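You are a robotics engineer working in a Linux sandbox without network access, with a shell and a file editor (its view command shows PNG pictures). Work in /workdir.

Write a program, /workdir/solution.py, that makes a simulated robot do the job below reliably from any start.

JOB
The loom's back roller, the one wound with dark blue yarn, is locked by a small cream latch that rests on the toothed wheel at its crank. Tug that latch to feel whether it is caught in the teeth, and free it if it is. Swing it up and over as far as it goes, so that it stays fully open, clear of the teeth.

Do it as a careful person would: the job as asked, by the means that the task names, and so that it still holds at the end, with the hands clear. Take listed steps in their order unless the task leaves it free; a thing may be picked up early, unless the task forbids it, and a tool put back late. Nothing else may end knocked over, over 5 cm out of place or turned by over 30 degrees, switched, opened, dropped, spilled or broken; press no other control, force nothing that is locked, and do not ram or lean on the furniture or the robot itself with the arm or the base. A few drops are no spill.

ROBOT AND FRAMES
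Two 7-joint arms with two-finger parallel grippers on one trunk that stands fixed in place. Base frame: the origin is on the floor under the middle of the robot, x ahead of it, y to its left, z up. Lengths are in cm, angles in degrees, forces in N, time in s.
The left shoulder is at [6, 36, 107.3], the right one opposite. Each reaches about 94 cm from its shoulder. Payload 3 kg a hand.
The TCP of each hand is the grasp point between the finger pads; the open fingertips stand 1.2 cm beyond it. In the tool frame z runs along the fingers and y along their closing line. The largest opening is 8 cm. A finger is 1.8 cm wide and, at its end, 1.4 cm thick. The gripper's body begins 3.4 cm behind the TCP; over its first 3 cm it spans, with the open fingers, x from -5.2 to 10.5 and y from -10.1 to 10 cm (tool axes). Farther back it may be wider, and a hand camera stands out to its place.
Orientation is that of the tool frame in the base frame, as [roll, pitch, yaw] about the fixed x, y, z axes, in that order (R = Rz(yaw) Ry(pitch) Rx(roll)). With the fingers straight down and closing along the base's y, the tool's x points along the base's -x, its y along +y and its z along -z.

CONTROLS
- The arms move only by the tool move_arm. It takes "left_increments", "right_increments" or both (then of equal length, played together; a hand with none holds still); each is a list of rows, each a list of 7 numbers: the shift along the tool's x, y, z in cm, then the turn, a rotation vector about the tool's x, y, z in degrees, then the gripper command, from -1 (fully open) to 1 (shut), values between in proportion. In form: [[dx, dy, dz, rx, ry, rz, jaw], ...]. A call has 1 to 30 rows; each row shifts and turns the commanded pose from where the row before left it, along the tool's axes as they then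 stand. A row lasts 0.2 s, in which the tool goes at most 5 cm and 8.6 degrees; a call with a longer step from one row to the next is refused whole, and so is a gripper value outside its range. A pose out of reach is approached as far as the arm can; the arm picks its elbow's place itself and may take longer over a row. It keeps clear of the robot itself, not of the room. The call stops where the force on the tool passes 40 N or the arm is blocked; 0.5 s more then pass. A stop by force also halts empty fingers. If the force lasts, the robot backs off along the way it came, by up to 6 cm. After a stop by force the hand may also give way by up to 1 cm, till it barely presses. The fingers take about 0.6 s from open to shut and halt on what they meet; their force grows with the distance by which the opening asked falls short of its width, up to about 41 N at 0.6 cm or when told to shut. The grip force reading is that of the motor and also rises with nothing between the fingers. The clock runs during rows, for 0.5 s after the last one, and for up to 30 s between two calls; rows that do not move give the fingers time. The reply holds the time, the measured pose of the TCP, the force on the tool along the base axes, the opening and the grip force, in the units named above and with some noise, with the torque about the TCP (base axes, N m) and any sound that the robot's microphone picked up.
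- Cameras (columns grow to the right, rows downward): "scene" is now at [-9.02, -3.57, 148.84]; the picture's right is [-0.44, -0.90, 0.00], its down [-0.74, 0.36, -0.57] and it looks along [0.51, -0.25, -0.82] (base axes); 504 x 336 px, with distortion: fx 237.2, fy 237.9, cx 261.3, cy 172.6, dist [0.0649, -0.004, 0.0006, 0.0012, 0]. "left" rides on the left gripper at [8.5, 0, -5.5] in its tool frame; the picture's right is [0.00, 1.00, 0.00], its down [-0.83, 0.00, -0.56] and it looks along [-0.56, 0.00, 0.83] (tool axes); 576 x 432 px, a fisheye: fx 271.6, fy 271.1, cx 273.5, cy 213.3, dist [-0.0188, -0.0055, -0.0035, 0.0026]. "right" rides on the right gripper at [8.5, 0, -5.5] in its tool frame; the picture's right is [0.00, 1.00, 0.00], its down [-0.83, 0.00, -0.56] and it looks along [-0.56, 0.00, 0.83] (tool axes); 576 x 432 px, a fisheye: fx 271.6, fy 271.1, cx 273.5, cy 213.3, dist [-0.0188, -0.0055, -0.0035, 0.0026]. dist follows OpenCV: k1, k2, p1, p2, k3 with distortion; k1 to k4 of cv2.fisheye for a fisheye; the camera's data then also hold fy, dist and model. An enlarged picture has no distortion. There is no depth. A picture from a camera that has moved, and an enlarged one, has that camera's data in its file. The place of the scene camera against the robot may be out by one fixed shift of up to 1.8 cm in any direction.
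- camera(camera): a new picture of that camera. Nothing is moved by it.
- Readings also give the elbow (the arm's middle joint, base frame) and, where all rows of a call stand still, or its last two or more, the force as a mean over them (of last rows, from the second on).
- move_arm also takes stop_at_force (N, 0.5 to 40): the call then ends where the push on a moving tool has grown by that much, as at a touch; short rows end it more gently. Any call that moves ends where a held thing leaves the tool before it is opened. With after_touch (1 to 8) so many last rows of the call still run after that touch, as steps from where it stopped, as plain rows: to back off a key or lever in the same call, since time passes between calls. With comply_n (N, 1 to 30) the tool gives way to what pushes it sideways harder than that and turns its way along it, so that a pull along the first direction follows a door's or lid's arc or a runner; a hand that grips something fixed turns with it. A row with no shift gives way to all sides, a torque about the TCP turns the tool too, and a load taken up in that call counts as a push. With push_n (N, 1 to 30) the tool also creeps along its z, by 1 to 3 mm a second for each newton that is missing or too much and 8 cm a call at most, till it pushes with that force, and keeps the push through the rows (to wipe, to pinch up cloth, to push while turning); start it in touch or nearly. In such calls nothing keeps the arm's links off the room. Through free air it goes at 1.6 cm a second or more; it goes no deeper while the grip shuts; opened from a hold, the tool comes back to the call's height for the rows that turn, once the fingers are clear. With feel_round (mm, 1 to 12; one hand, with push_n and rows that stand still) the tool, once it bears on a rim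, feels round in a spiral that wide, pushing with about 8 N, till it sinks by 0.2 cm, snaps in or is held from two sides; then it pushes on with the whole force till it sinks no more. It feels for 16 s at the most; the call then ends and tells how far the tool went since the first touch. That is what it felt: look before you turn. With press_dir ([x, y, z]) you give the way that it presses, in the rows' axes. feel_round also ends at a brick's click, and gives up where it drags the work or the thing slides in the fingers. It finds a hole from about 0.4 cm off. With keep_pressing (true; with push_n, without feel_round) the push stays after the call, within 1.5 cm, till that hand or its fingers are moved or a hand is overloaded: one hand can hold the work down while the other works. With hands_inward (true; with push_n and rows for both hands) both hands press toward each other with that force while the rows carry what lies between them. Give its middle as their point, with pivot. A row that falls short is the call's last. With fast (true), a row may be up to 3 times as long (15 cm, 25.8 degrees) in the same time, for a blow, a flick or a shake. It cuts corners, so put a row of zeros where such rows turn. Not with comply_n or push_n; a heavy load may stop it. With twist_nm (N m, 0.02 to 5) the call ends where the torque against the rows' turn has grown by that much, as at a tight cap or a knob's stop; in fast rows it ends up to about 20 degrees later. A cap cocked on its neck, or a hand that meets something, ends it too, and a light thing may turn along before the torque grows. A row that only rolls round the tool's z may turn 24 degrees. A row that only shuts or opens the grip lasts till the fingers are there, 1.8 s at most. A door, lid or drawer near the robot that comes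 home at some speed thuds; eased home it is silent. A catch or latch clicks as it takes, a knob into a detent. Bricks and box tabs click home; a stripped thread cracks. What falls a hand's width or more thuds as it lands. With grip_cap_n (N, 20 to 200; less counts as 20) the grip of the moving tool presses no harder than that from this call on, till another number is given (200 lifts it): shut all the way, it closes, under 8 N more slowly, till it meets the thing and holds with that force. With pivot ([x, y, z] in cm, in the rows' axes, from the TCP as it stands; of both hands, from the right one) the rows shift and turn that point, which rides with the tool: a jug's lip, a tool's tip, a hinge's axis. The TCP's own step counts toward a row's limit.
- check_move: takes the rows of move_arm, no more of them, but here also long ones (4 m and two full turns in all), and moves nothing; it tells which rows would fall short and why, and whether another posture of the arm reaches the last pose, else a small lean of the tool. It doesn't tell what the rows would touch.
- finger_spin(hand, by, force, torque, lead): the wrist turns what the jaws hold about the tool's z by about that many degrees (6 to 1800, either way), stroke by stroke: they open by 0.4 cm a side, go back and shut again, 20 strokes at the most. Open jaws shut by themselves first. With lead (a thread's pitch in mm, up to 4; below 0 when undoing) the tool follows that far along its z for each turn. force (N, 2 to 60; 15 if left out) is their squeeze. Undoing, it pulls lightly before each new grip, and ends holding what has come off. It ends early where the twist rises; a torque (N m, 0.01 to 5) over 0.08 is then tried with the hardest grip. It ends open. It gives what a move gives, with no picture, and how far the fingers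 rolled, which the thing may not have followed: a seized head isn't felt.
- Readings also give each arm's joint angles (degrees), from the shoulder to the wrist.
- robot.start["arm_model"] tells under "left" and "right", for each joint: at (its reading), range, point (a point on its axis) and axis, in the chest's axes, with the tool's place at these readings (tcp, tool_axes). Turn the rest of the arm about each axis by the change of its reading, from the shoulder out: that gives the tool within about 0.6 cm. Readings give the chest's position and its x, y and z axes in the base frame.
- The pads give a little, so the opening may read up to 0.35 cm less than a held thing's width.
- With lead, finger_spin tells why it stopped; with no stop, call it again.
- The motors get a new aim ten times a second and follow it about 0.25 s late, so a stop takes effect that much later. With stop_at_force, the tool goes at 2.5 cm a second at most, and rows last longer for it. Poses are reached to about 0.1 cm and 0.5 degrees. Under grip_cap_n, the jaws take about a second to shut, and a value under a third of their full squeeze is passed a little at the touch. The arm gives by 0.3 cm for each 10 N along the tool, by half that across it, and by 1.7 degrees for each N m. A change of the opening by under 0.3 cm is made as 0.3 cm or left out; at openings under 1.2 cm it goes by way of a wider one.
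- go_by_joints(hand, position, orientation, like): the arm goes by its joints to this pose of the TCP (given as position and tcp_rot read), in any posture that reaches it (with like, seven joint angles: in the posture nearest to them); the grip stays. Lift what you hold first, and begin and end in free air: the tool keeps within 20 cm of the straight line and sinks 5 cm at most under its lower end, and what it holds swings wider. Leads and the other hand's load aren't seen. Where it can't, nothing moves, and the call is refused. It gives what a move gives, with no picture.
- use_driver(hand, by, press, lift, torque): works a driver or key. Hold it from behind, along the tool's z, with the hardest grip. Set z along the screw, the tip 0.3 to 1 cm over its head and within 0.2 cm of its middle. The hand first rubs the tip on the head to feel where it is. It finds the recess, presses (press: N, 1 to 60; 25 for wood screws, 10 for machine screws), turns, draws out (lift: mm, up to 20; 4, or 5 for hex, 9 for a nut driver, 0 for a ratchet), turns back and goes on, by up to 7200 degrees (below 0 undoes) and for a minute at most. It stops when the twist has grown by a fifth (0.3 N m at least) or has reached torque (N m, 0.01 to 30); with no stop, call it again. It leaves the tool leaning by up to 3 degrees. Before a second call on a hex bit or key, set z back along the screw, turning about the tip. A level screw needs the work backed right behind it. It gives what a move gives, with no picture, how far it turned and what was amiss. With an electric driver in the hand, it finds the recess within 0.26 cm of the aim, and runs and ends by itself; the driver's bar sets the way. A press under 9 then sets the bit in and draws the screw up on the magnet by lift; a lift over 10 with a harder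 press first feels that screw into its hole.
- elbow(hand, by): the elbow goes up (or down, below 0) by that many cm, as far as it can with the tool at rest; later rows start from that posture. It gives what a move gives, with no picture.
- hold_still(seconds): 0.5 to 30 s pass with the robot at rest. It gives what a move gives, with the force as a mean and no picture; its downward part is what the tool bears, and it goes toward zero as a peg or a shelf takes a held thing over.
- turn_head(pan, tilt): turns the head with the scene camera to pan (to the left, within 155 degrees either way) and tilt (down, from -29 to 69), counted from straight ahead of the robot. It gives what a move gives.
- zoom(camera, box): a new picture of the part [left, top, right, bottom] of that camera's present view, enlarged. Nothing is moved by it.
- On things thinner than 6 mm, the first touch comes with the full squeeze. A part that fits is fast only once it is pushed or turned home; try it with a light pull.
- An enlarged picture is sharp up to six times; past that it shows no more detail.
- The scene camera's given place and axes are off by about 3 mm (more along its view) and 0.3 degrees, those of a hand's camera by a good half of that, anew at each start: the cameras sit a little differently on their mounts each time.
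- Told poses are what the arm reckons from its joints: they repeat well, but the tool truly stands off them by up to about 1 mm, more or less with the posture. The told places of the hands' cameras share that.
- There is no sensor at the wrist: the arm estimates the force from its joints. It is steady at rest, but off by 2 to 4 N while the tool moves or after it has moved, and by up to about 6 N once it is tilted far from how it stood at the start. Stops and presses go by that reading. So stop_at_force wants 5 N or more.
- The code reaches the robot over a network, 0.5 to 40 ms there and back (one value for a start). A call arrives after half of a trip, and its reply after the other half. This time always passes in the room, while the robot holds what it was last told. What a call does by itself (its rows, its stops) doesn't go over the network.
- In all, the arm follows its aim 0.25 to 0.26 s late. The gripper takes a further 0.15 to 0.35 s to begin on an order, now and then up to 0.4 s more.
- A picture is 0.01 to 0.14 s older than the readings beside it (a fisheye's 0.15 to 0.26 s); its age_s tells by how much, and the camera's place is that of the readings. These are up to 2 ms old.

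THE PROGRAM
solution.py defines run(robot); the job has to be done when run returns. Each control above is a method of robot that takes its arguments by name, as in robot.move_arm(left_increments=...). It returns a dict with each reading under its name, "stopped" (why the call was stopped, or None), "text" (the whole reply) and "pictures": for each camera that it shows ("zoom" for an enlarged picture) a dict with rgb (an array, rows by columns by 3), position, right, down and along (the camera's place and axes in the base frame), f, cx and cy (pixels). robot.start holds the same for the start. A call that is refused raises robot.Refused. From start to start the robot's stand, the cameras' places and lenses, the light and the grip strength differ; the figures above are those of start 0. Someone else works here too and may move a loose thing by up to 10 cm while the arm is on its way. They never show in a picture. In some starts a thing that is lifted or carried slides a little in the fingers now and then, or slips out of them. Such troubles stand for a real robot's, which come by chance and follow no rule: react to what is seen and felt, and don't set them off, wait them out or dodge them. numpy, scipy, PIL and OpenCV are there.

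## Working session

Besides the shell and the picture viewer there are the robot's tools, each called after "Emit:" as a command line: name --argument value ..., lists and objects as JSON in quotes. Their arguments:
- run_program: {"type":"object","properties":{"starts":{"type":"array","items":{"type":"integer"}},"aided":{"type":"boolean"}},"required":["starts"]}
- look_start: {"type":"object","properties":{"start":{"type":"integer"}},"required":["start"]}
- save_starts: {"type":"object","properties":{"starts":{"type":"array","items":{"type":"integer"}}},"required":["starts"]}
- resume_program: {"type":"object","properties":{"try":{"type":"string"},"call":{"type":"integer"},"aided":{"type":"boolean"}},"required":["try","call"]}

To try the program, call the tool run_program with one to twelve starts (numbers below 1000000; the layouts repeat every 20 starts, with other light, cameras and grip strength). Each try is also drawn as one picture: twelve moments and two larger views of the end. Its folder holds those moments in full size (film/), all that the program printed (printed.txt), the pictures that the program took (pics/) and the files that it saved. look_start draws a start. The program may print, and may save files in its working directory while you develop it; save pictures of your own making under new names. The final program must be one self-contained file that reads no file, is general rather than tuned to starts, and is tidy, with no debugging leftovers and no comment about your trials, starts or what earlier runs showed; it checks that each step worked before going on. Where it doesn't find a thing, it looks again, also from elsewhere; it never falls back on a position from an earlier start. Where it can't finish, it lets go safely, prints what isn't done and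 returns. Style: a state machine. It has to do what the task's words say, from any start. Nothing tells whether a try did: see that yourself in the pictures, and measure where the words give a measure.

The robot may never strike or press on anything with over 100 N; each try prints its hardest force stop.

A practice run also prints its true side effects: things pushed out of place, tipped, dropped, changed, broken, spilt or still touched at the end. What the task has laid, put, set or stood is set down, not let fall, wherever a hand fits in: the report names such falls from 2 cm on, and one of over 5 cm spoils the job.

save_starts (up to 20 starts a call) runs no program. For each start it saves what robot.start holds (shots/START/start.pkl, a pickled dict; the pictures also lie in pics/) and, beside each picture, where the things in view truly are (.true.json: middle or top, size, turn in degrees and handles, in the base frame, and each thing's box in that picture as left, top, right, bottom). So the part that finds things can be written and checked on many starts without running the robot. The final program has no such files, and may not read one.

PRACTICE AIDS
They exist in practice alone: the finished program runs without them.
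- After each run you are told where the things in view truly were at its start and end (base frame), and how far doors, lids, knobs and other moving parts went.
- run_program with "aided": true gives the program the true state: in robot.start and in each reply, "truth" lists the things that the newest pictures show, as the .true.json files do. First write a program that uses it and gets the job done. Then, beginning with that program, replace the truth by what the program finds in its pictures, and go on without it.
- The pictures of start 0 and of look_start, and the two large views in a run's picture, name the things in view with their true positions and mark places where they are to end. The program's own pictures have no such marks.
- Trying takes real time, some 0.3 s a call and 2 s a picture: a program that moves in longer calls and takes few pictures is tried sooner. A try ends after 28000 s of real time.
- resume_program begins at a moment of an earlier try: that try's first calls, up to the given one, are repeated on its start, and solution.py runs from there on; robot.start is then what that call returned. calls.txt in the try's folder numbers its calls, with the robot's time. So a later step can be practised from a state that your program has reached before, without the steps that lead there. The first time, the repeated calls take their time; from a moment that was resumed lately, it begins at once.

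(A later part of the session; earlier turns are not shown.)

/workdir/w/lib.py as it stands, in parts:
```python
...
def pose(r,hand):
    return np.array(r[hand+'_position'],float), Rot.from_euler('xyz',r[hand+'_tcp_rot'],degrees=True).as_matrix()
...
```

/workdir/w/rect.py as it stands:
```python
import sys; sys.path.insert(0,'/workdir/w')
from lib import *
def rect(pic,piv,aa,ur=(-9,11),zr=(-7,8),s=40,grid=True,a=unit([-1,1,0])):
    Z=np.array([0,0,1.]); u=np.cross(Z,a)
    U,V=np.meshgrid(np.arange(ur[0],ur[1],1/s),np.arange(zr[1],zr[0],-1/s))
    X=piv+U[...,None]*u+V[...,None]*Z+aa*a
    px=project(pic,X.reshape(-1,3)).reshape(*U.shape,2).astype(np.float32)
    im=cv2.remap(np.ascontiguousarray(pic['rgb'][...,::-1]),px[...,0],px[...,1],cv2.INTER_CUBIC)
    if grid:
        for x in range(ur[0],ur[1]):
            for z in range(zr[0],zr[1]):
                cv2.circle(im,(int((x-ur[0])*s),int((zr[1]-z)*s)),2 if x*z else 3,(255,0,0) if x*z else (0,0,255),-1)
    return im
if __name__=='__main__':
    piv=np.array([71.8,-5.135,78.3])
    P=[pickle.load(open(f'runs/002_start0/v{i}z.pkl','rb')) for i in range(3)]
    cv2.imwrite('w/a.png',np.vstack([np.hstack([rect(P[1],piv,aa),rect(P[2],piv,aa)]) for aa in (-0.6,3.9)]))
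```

```bash
cd /workdir; for d in runs/008*; do echo -n "$d: "; grep -v ' at \[' $d/log.txt | tr -s ' ' | awk 'NR<=3' | tr '\n' '|'; echo; done;  python3 -c "
import cv2,numpy as np
ims=[cv2.resize(cv2.imread(f'runs/008_start18/{n}z.png'),(420,420)) for n in 'far side back hover hover2 back2 side2'.split()]+[cv2.resize(cv2.imread('runs/008_start18/far.png'),(420,420))]
cv2.imwrite('/workdir/w/a.png',np.vstack([np.hstack(ims[i*4:i*4+4]) for i in range(2)]))"
```

```text
runs/008_start18: 4 [3.4] [-0.07 0.01] [-1.2 0.1 3.1]|8 [7.4] [-0.08 -0.01] [-0.9 -0.4 3.7]|14 [13.6] [-0.06 -0.03] [-1. -0.3 3.8]|
runs/008_start19: 4 [3.2] [-0.04 -0.02] [-1.9 0.1 0.1]|8 [7.7] [ 0. -0.] [-4.1 -0.3 -0.8]|14 [14.1] [0.05 0.01] [-2.8 -2. 1.8]|
runs/008_start20: 4 [3.5] [-0.01 0.02] [-2.4 1.2 -1. ]|8 [7.7] [-0. 0.02] [-2.9 0.2 -0.5]|14 [14.3] [0.04 0.03] [-3.1 0.2 -3. ]|
runs/008_start21: 4 [1.9] [-0.17 -0.01] [-2.3 0.3 0.3]|8 [6.5] [-0.12 0. ] [-2.6 -1.1 -0.5]|14 [11.9] [-0.18 -0. ] [-2.4 -0.5 0.8]|
runs/008_start23: 4 [2.5] [-0.11 -0.01] [-0.6 0.1 -0.8]|8 [6.9] [-0.08 0.03] [-2. -0.9 0.8]|14 [12.7] [-0.1 0.04] [-1.7 -0.1 0.1]|
runs/008_start31: 4 [1.8] [-0.21 -0.02] [-2.9 -2.5 -2.5]|8 [7.2] [-0.09 -0.02] [-2.5 -1.7 -0.9]|14 [13.9] [-0.07 -0. ] [-1.7 -2.5 -1.1]|
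runs/008_start36: 4 [3.6] [-0.03 0. ] [-0.2 -0.3 0.4]|8 [8.5] [0.04 0.07] [-1.6 -2.8 0.6]|14 [14.9] [0.07 0.09] [-1.5 -1.7 1.1]|
runs/008_start44: 4 [3.2] [-0.06 -0.01] [-1.8 -0.7 0.3]|8 [7.2] [-0.08 -0. ] [-3.4 -1.4 -0.1]|14 [13.4] [-0.04 0.02] [-2.9 -0.7 -4. ]|
```

View /workdir/w/a.png

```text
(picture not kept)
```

```bash
cd /workdir; ls . w runs; cat > w/r2.py <<'EOF'
import sys; sys.path.insert(0,'/workdir/w')
from rect import *
A=pickle.load(open('runs/008_start18/sidez.pkl','rb')); B=pickle.load(open('runs/008_start18/side2z.pkl','rb'))
print(A['piv'],B['now'],A['rgb'].shape)
cv2.imwrite('w/a.png',np.hstack([rect(A,A['piv'],0.35,(-2,8),(-4,5),85),rect(B,B['piv'],0.35,(-6,4),(-4,5),85)]))
EOF
python3 w/r2.py
```

```text
.:
pics
runs
shots
solution.py
start0
w

runs:
002_start0
003_start0
003_start1
003_start2
004_start0
004_start1
005_start0
005_start11
005_start2
005_start3
005_start4
005_start5
006_start0
006_start11
007_start10
007_start11
007_start12
007_start13
007_start14
007_start15
007_start16
007_start17
007_start6
007_start7
007_start8
007_start9
008_start18
008_start19
008_start20
008_start21
008_start23
008_start31
008_start36
008_start44

w:
a.png
e1.py
e2.py
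e3.py
e4.py
e5.py
lib.py
m_left0.png
m_left1.png
m_scene0.png
m_scene1.png
rect.py
tri.py
[68.2645 -1.5995 78.3   ] [100.0] (576, 576, 3)
```

View /workdir/w/a.png

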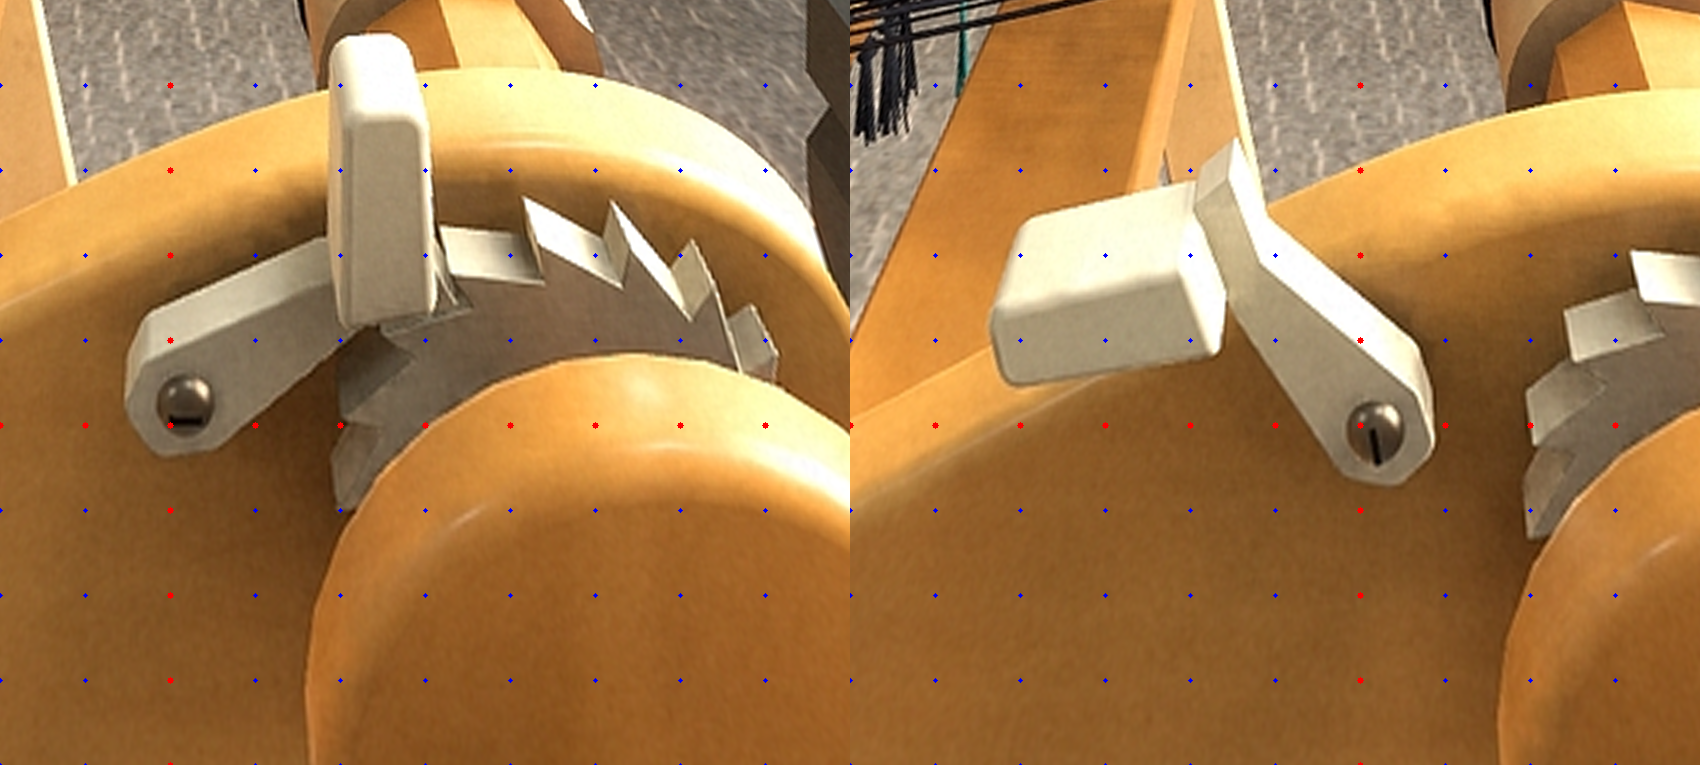

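```bash
cd /workdir; cat > w/coarse.py <<'EOF'
import numpy as np, cv2
from scipy.spatial.transform import Rotation

AXLE = (4.64, -0.8)

def turn(axis, degrees):
    return Rotation.from_euler(axis, degrees, degrees=True).as_matrix()

def ring(centre, radius, n=24):
    t = np.linspace(0, 2 * np.pi, n, endpoint=False)
    return np.asarray(centre) + radius * np.column_stack([np.cos(t), np.sin(t)])

def drawn_out(outline, xs):
    return np.array([[x, y, z] for x in xs for y, z in outline], float)

def project(pic, points):
    """Pixels of base-frame points; those behind the camera land outside the picture."""
    d = points - pic["position"]
    x, y, z = d @ pic["right"], d @ pic["down"], d @ pic["along"]
    if pic.get("model") == "fisheye":
        r = np.hypot(x, y) + 1e-9
        t = np.arctan2(r, z)
        gain = t * np.polyval([*pic["dist"][::-1], 1], t * t) / r
    else:
        gain = 1 / np.maximum(z, 1e-3)
        if pic.get("model") == "radial":
            r2 = np.minimum((x * x + y * y) * gain * gain, 4)
            gain = gain * (1 + pic["dist"][0] * r2 + pic["dist"][1] * r2 * r2)
    pixels = np.stack([pic["f"] * x * gain + pic["cx"], pic.get("fy", pic["f"]) * y * gain + pic["cy"]], -1)
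    return np.where((z > 1)[..., None], pixels, -1e3)

def ramp(v, low, high):
    return np.clip((v - low) / (high - low), 0, 1)

def colour_masks(pic):
    rgb = cv2.GaussianBlur(pic["rgb"].astype(np.float32), (0, 0), 0.8) + 4
    warmth = np.log(rgb[..., 0] / rgb[..., 2])
    light = rgb.mean(-1)
    grey = (light > 60) & (light < 235) & (np.abs(warmth) < 0.45)
    warmth -= np.median(warmth[grey])
    level = np.median(light[grey])
    wood = ramp(warmth, 0.2, 0.5) * ramp(light, 0.3 * level, 0.6 * level)
    blue = ramp(-warmth, 0.05, 0.22) * ramp(-light, -0.8 * level, -0.55 * level)
    return wood, blue
EOF
cat > w/t1.py <<'EOF'
import sys,pickle; sys.path.insert(0,'w')
from coarse import *
rows=[]
for s in (0,5,6,13):
    d=pickle.load(open(f'shots/{s}/start.pkl','rb'))
    r=[]
    for c in ('scene','left','right'):
        p=d['pictures'][c]; w,b=colour_masks(p)
        im=np.dstack([b*255,p['rgb'].mean(-1)*0.35,w*255]).astype(np.uint8)
        r.append(cv2.resize(im,(432,288 if c=='scene' else 324))[-288:])
    rows.append(np.hstack(r))
cv2.imwrite('w/a.png',np.vstack(rows))
EOF
python3 w/t1.py
```

```text
(no output)
```

View /workdir/w/a.png

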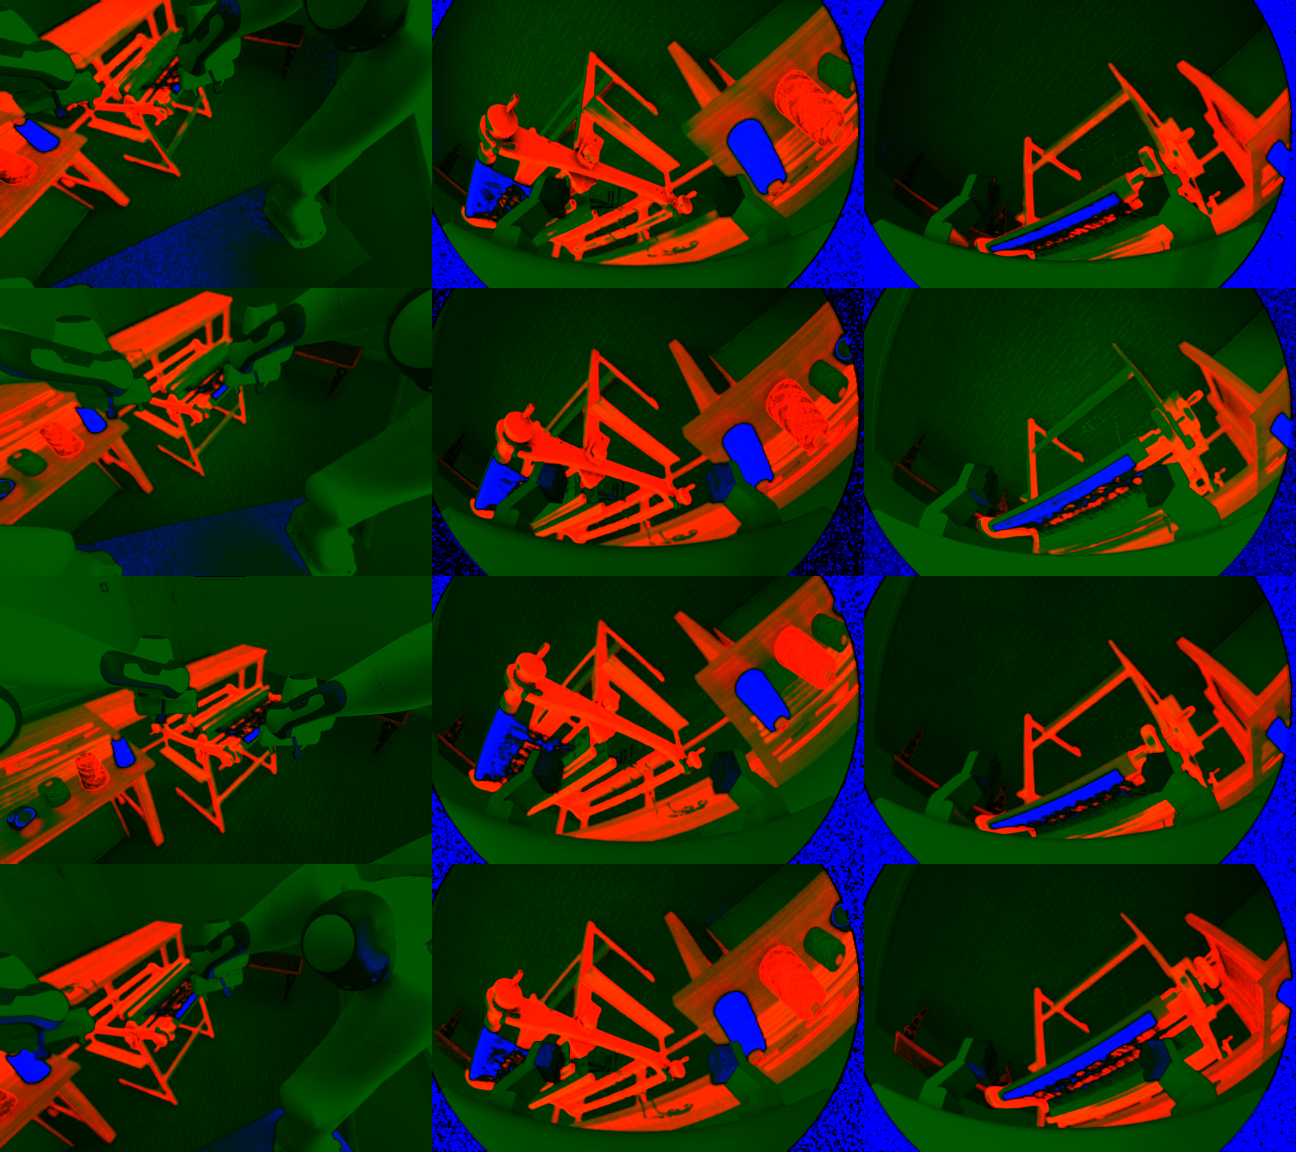

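```bash
cd /workdir; python3 - <<'EOF'
s=open('w/coarse.py').read()
s=s.replace("""    return wood, blue
""","""    return wood, blue * ramp(light, 10, 16)


def look_up(image, pixels):
    \"\"\"The image's values at these pixels, and 0 outside of it.\"\"\"
    return map_coordinates(image, [pixels[..., 1], pixels[..., 0]], order=1)


def placed(poses, points):
    \"\"\"Loom-frame points in the base frame, for each row (x, y, z, yaw, ...) of poses.\"\"\"
    return points @ turn("z", poses[:, 3:4]).transpose(0, 2, 1) + poses[:, None, :3]


def search(score, poses, spread, rounds, keep=40, brood=15):
    \"\"\"The best pose and its score, from ever finer scatter round the best of the given poses.\"\"\"
    rng = np.random.default_rng(0)
    for k in range(rounds):
        scores = np.concatenate([score(poses[i:i + 2000]) for i in range(0, len(poses), 2000)])
        order = np.argsort(-scores)[:keep]
        best = poses[order]
        scatter = rng.normal(size=(len(best) * brood, len(spread))) * spread * 0.72 ** k
        poses = np.vstack([best, best.repeat(brood, 0) + scatter])
    return best[0], scores[order[0]]


YARN = drawn_out([(4.2, -0.6), (4.2, 0.8)], [-11.5, -13, -16, -22, -30, -38, -46, -54, -59])
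BARE = drawn_out([AXLE, (4.6, 0.8)], [-9.5, -8, -62.5, -64])
WOOD = np.vstack([drawn_out(ring(AXLE, 2.5, 6), [3.6]), drawn_out([AXLE], [-6, -4, 1.5]),
                  drawn_out([(7.3, -0.8), (4.6, 2), (0, 0.8), (-5, -2), (-5, -6), (-10, -5), (-16, -8)], [-1.5])])


def find_loom(pics):
    masks = [colour_masks(pic) for pic in pics]

    def score(poses):
        yarn, bare, wood = (placed(poses, points) for points in (YARN, BARE, WOOD))
        total = 0
        for pic, (is_wood, is_blue) in zip(pics, masks):
            wound = look_up(is_blue, project(pic, yarn)).mean(1) - 0.5 * look_up(is_blue, project(pic, bare)).mean(1)
            total = total + np.sqrt(np.maximum(wound, 0) + 0.02) * look_up(is_wood, project(pic, wood)).mean(1)
        return total / len(pics)

    grid = np.mgrid[25:115:1.5, -70:70:1.5, 55:100:1.5].reshape(3, -1).T
    votes = sum(look_up(is_blue, project(pic, grid)) for pic, (_, is_blue) in zip(pics, masks))
    seeds = grid[np.argsort(-votes)[:1500]]
    poses = np.vstack([np.column_stack([seeds - turn("z", yaw) @ [-15, *AXLE], np.full(len(seeds), yaw)])
                       for yaw in range(0, 360, 10)])
    return search(score, poses, [2, 2, 1.5, 5], 9, keep=150, brood=12)
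""").replace("from scipy.spatial.transform","from scipy.ndimage import map_coordinates\nfrom scipy.spatial.transform")
open('w/coarse.py','w').write(s)
EOF
cat > w/t2.py <<'EOF'
import sys,pickle,json,time; sys.path.insert(0,'w')
from coarse import *
for s in range(20):
    d=pickle.load(open(f'shots/{s}/start.pkl','rb'))
    piv=np.array([x for x in json.load(open(f'shots/{s}/pics/000_left.true.json'))['things'] if 'pawl' in x['name']][0]['pivot'])
    t=time.time()
    p,sc=find_loom(list(d['pictures'].values()))
    print(s,np.round((p[:3]-piv)@turn('z',135),1),round(p[3]-135,1),round(sc,2),round(time.time()-t,1))
EOF
python3 w/t2.py
```

```text
0 [ 0.7 -0.2  1.1] -1.5 0.56 0.8
1 [-0.  -0.5  1.4] -1.9 0.9 0.8
2 [-0.8  0.   0.6] 1.0 0.72 0.8
3 [-0.8 -0.2  1. ] -1.0 0.77 0.8
4 [-1.1 -0.1  0.6] -1.4 0.81 0.8
5 [-0.8 -0.5  1. ] -2.0 0.76 0.7
6 [-1.1 -0.5  0.7] -1.4 0.67 0.9
7 [-0.5  0.4  1.1] 1.7 0.78 0.8
8 [-0.6 -0.6  0.6] -2.0 0.82 0.8
9 [-0.7 -0.4  1.1] -1.8 0.83 0.8
10 [-1.2 -0.5  0.2] -1.5 0.72 0.8
11 [-1.1 -0.7  0.6] -1.9 0.77 0.9
12 [-1.1  0.3  0.6] -1.1 0.7 0.8
13 [-0.8  0.   1.1] -1.8 0.83 0.8
14 [-1.6  0.1  0.9] -1.3 0.72 0.8
15 [0.5 0.6 1.4] -0.2 0.8 0.9
16 [ 0.5 -0.2  1.1] -1.6 0.71 0.9
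17 [-2.2 -0.5  0.3] -1.2 0.82 0.7
18 [-0.9  0.1  1.2] -1.6 0.74 0.7
19 [-1.2 -0.7  0.1] 0.6 0.72 0.7
```

```bash
cd /workdir; cat > w/fine.py <<'EOF'
from coarse import *
from scipy.spatial import ConvexHull
from scipy.optimize import minimize

def box(y0,y1,z0,z1): return [(y0,z0),(y1,z0),(y1,z1),(y0,z1)]
BALL=np.array([v for v in np.ndindex(3,3,3) if v!=(1,1,1)],float)-1
BALL/=np.linalg.norm(BALL,axis=1,keepdims=True)

class Part:
    def __init__(self, colour, outline, x0, x1, ease=0.0, moves=False):
        hull = ConvexHull((drawn_out(outline, [x0, x1])[:, None] + ease * BALL).reshape(-1, 3))
        self.colour, self.moves = colour, moves
        self.corners = hull.points[hull.vertices]
        self.faces = np.unique(hull.equations.round(6), axis=0)

    def turned(self, angle):
        return turn("x", angle if self.moves else 0)

    def hides(self, eye, points, angle):
        eye, points = eye @ self.turned(angle), points @ self.turned(angle)
        height = self.faces[:, :3] @ eye + self.faces[:, 3]
        slope = (points - eye) @ self.faces[:, :3].T
        t = -height / np.where(slope == 0, 1e-9, slope)
        enter, leave = np.where(slope < 0, t, 0).max(1), np.where(slope >= 0, t, 1).min(1)
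        return enter < np.minimum(leave, 0.995)

    def outline(self, eye, angle, spacing):
        corners = self.corners @ self.turned(angle).T
        look = corners.mean(0) - eye
        across = np.linalg.svd(look[None])[2][1:]
        rays = corners - eye
        loop = corners[ConvexHull(rays @ across.T / (rays @ look)[:, None]).vertices]
        loop = np.vstack([loop, loop[:1]])
        sides = np.diff(loop, axis=0)
        ends = np.r_[0, np.linalg.norm(sides, axis=1).cumsum()]
        at = np.arange(spacing / 2, ends[-1], spacing)
        points = np.column_stack([np.interp(at, ends, c) for c in loop.T])
        out = np.cross(sides[np.searchsorted(ends, at) - 1], points - eye)
        out *= np.sign(((points - corners.mean(0)) * out).sum(1, keepdims=True))
        return points, out / np.linalg.norm(out, axis=1, keepdims=True)

DIM=dict(ty=2.3,tw=0.35,tz0=2.15,tz1=4.25,tx0=-0.15,tx1=1.15,hub=0.6,dr=3.0,dx0=3.1,dx1=3.9,fr=3.4,fx0=-2.1,fx1=-0.8,ft=-1.55,fb=-7.4,f0=1.45,rr=2.45,rx=-10.6,ay=4.64,az=-0.8)
def parts(ty,tw,tz0,tz1,tx0,tx1,hub,dr,dx0,dx1,fr,fx0,fx1,ft,fb,f0,rr,rx,ay,az):
    A=(ay,az)
    return [
    Part("cream", box(ty-tw,ty+tw,tz0,tz1), tx0, tx1, 0.15, moves=True),
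    Part("cream", [*ring((0, 0), hub, 10), (2.15, 1.0), (2.3, 1.8), (1.74, 1.5)], -0.35, 0.35, moves=True),
    Part("cream", [(2.15, 1.0), (3.19, 1.16), (2.93, 1.66), (2.3, 1.8)], -0.35, 0.35, moves=True),
    Part(None, ring(A, 2.7), -0.35, 0.35),
    Part(None, ring(A, 1.0), -7.5, 3),
    Part("wood", ring(A, dr), dx0, dx1, 0.35),
    Part("wood", [*ring(A, fr), (0,f0), (-6, ft), (-6, fb)], fx0, fx1, 0.35),
    Part(None, ring(A, rr), rx, -7.6),
    Part("blue", ring(A, rr), -20, rx),
    ]
PARTS=parts(**DIM)
SPACING={"cream":0.12,"wood":0.3,"blue":0.4}

def outlines(pic, pose, parts=None):
    parts=parts or PARTS
    eye = (pic["position"] - pose[:3]) @ turn("z", pose[3])
    found = []
    for part in parts:
        if part.colour:
            points, out = part.outline(eye, pose[4], SPACING[part.colour])
            seen = (points[:, 1] > -5.5) & (points[:, 0] > -19.5)
            for other in parts:
                if other is not part:
                    seen &= ~other.hides(eye, points, pose[4])
            found.append((part, points[seen], out[seen]))
    return found

def shades(pic, blur):
    rgb = np.log(cv2.GaussianBlur(pic["rgb"].astype(np.float32), (0, 0), blur) + 12)
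    warmth = rgb[..., 0] - rgb[..., 2]
    return {"wood": warmth, "cream": -warmth, "blue": -0.5 * rgb[..., 0]}

def draw(pic,pose,parts=None):
    im=np.ascontiguousarray(pic['rgb'][...,::-1]).copy()
    for part,P,N in outlines(pic,pose,parts):
        for q in project(pic,placed(np.array([pose]),P)[0]):
            cv2.circle(im,tuple(np.round(q).astype(int)),1,{'cream':(255,0,0),'wood':(0,160,0),'blue':(0,0,255)}[part.colour],-1)
    return im
def load(s,n):
    p=pickle.load(open(f'/workdir/runs/008_start{s}/{n}z.pkl','rb')); p['pose']=np.array([*p['piv'],135,p['now'][0]]); return p
import pickle
STARTS=[18,19,20,21,23,31,36,44]
EOF
cat > w/t3.py <<'EOF'
import sys; sys.path.insert(0,'w')
from fine import *
ims=[draw(p,p['pose']) for p in [load(20,n) for n in 'far side back hover back2 side2'.split()]]
cv2.imwrite('w/a.png',np.vstack([np.hstack(ims[:3]),np.hstack(ims[3:])]))
EOF
python3 w/t3.py
```

```text
(no output)
```

View /workdir/w/a.png

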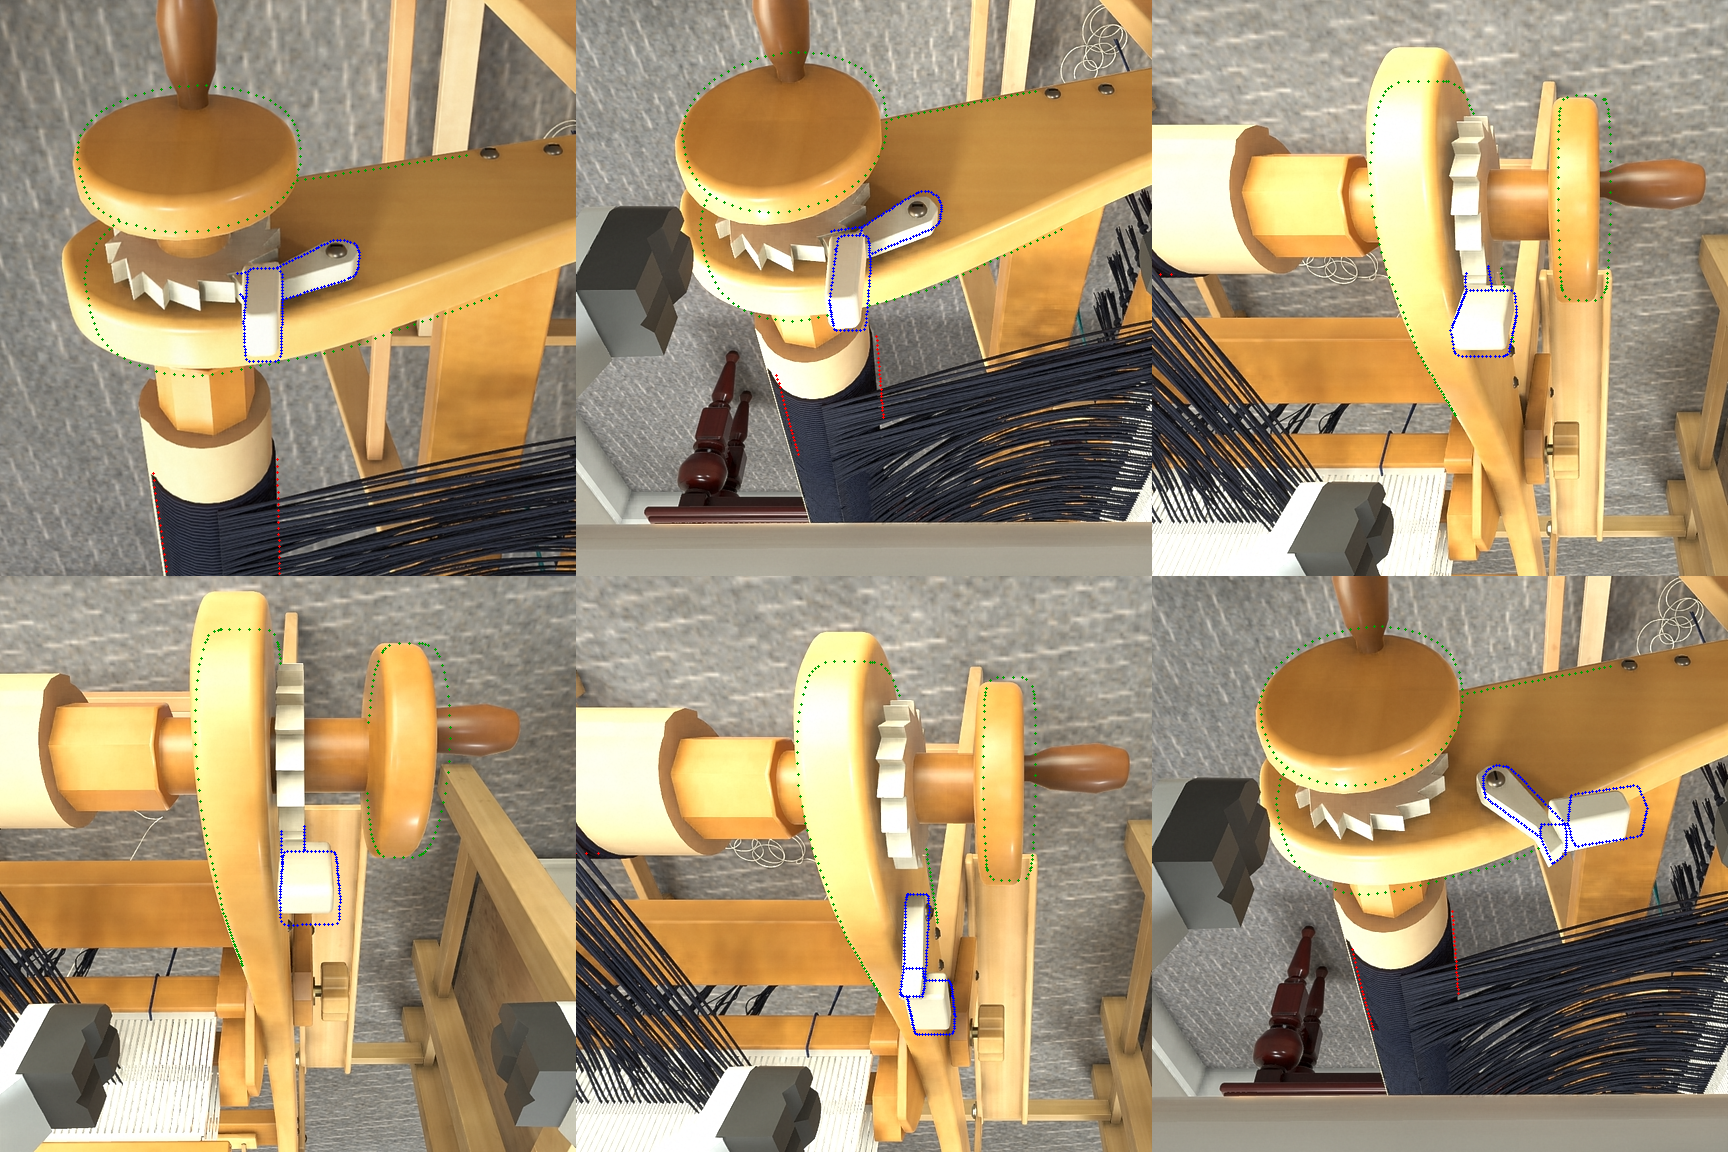

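```bash
cd /workdir; cat > w/cal.py <<'EOF'
import sys; sys.path.insert(0,'w')
from fine import *
import fine, json
from scipy.optimize import least_squares
D=dict(ty=2.28,tw=0.35,tz0=1.85,tz1=3.95,tx0=-0.15,tx1=1.1,hub=0.6,dr=2.95,dx0=2.95,dx1=3.55,
       fy=5.2,fz=-1.0,fr=3.45,fx0=-2.1,fx1=-0.8,ft=-1.6,fb=-7.4,f0=1.3,f2=2.05,fb2=-4.9,rr=2.45,rx=-10.6,ry=4.75,rz=-0.8,ay=4.64,az=-0.8,
       l1y=2.15,l1z=1.0,l2y=1.74,l2z=1.5,n1y=3.19,n1z=1.16,n2y=2.93,n2z=1.66,lx=0.35)
def spec(d):
    globals().update(d); A=(ay,az)
    return [
    ("cream", box(ty-tw,ty+tw,tz0,tz1), tx0, tx1, 0.15, True),
    ("cream", [*ring((0, 0), hub, 10), (l1y, l1z), (2.3, 1.8), (l2y, l2z)], -lx, lx, 0, True),
    ("cream", [(l1y, l1z), (n1y, n1z), (n2y, n2z), (2.3, 1.8)], -lx, lx, 0, True),
    (None, ring(A, 2.7), -0.35, 0.35,0,False),
    (None, ring(A, 1.0), -7.5, 3,0,False),
    ("wood", ring(A, dr), dx0, dx1, 0.35,False),
    ("wood", [*ring((fy,fz), fr), (2.5,f2),(0,f0), (-6, ft), (-6, fb),(4,fb2)], fx0, fx1, 0.35,False),
    (None, ring((ry,rz), rr), rx, -7.6,0,False),
    ("blue", ring((ry,rz), rr), -20, rx,0,False)]
V=[(i,load(s,n)) for i,s in enumerate(STARTS) for n in 'far side back hover back2 side2'.split()]
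S=[shades(p,1.2) for _,p in V]
def shifted(p,o):
    q=dict(p); C=np.array([p['right'],p['down'],p['along']]); q['position']=p['position']+o[:3]@C
    R=Rotation.from_rotvec(np.radians(o[3:])@C).as_matrix()
    for k in ('right','down','along'): q[k]=R@p[k]
    return q
off=np.zeros((len(STARTS),6)); keys=list(D); D0=np.array(list(D.values()))
for it,win in enumerate([0.4,0.25,0.15,0.1]):
    parts_=[Part(*x) for x in spec(D)]; obs=[]
    for (i,p),sh in zip(V,S):
        q=shifted(p,off[i]); o=[]
        for part,P,N in outlines(q,p['pose'],parts_):
            if not len(P): continue
            t=np.linspace(-win,win,41)
            X=P[:,None]+t[None,:,None]*N[:,None]
            f=lambda X: project(q,placed(p['pose'][None],X.reshape(-1,3))[0]).reshape(len(P),-1,2)
            a,b=f(X-0.05*N[:,None]),f(X+0.05*N[:,None])
            c=look_up(sh[part.colour],a)-look_up(sh[part.colour],b); k=c.argmax(1); r=np.arange(len(P))
            ok=(c[r,k]>0.12)&(k>0)&(k<40)&(a.min((1,2))>2)&(a.max((1,2))<573)
            if ok.any(): o.append((parts_.index(part),((a+b)/2)[r,k][ok]))
        obs.append(o)
    def res(x):
        d=dict(zip(keys,x[:len(keys)])); of=x[len(keys):].reshape(-1,6); sp=spec(d); out=[]
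        C=[(drawn_out(s[1],s[2:4])[:,None]+s[4]*(BALL if s[4] else BALL[:1])).reshape(-1,3) for s in sp]
        for (i,p),o in zip(V,obs):
            q=shifted(p,of[i]); Rz=turn('z',135); Rx=turn('x',p['pose'][4]); sc=np.linalg.norm(q['position']-p['piv'])/p['f']
            for k,px in o:
                h=project(q,(C[k]@Rx.T if sp[k][5] else C[k])@Rz.T+p['piv'])
                h=h[cv2.convexHull(h.astype(np.float32),returnPoints=False)[:,0]]
                e=np.roll(h,-1,0)-h; n=np.column_stack([e[:,1],-e[:,0]]); n/=np.linalg.norm(n,axis=1,keepdims=True)+1e-12
                out.append((px@n.T-(h*n).sum(1)).max(1)*sc)
        return np.concatenate(out+[(of*[1,1,1,1,1,1]).ravel()*0.3,of.mean(0)*8,(x[:len(keys)]-D0)*0.2])
    s=least_squares(res,np.r_[list(D.values()),off.ravel()],loss='soft_l1',f_scale=0.03,max_nfev=6,x_scale=0.1,diff_step=None)
    D=dict(zip(keys,map(float,s.x[:len(keys)]))); off=s.x[len(keys):].reshape(-1,6)
    print(it,len(s.fun),np.median(np.abs(s.fun)).round(3),flush=True)
print({k:round(v,2) for k,v in D.items()}); print(off.round(2))
pickle.dump((D,off),open('w/cal.pkl','wb'))
parts_=[Part(*x) for x in spec(D)]
ims=[draw(shifted(p,off[i]),p['pose'],parts_) for i,p in V if i==2]
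cv2.imwrite('w/a.png',np.vstack([np.hstack([ims[0],ims[3],ims[5]])]))
EOF
time python3 w/cal.py
```

```text
0 10983 0.061
1 11042 0.047
2 10516 0.042
3 9292 0.035
{'ty': 2.28, 'tw': 0.38, 'tz0': 1.62, 'tz1': 3.84, 'tx0': -0.2, 'tx1': 1.08, 'hub': 0.73, 'dr': 3.05, 'dx0': 2.96, 'dx1': 3.67, 'fy': 5.58, 'fz': -1.45, 'fr': 3.33, 'fx0': -2.25, 'fx1': -1.05, 'ft': -1.94, 'fb': -8.13, 'f0': 1.12, 'f2': 1.99, 'fb2': -5.19, 'rr': 2.42, 'rx': -10.59, 'ry': 4.62, 'rz': -0.74, 'ay': 4.68, 'az': -0.76, 'l1y': 2.11, 'l1z': 0.91, 'l2y': 1.74, 'l2z': 1.5, 'n1y': 3.26, 'n1z': 1.23, 'n2y': 2.9, 'n2z': 1.72, 'lx': 0.37}
[[ 0.31  0.24 -0.44  1.03 -0.29  0.03]
 [ 0.15 -0.1  -0.52 -0.12 -0.86 -0.34]
 [ 0.1  -0.14 -0.12 -0.11 -0.   -0.07]
 [ 0.32 -0.11 -0.13 -0.38 -0.68 -0.55]
 [ 0.38  0.23 -0.07  0.73 -0.25 -0.27]
 [-0.06  0.34 -0.16  0.46  0.76  0.38]
 [-0.05  0.24 -0.01  0.3   0.37 -0.06]
 [ 0.25 -0.07  0.04  0.25 -0.79 -0.49]]
real	0m45.912s
user	0m48.812s
sys	0m0.432s
```

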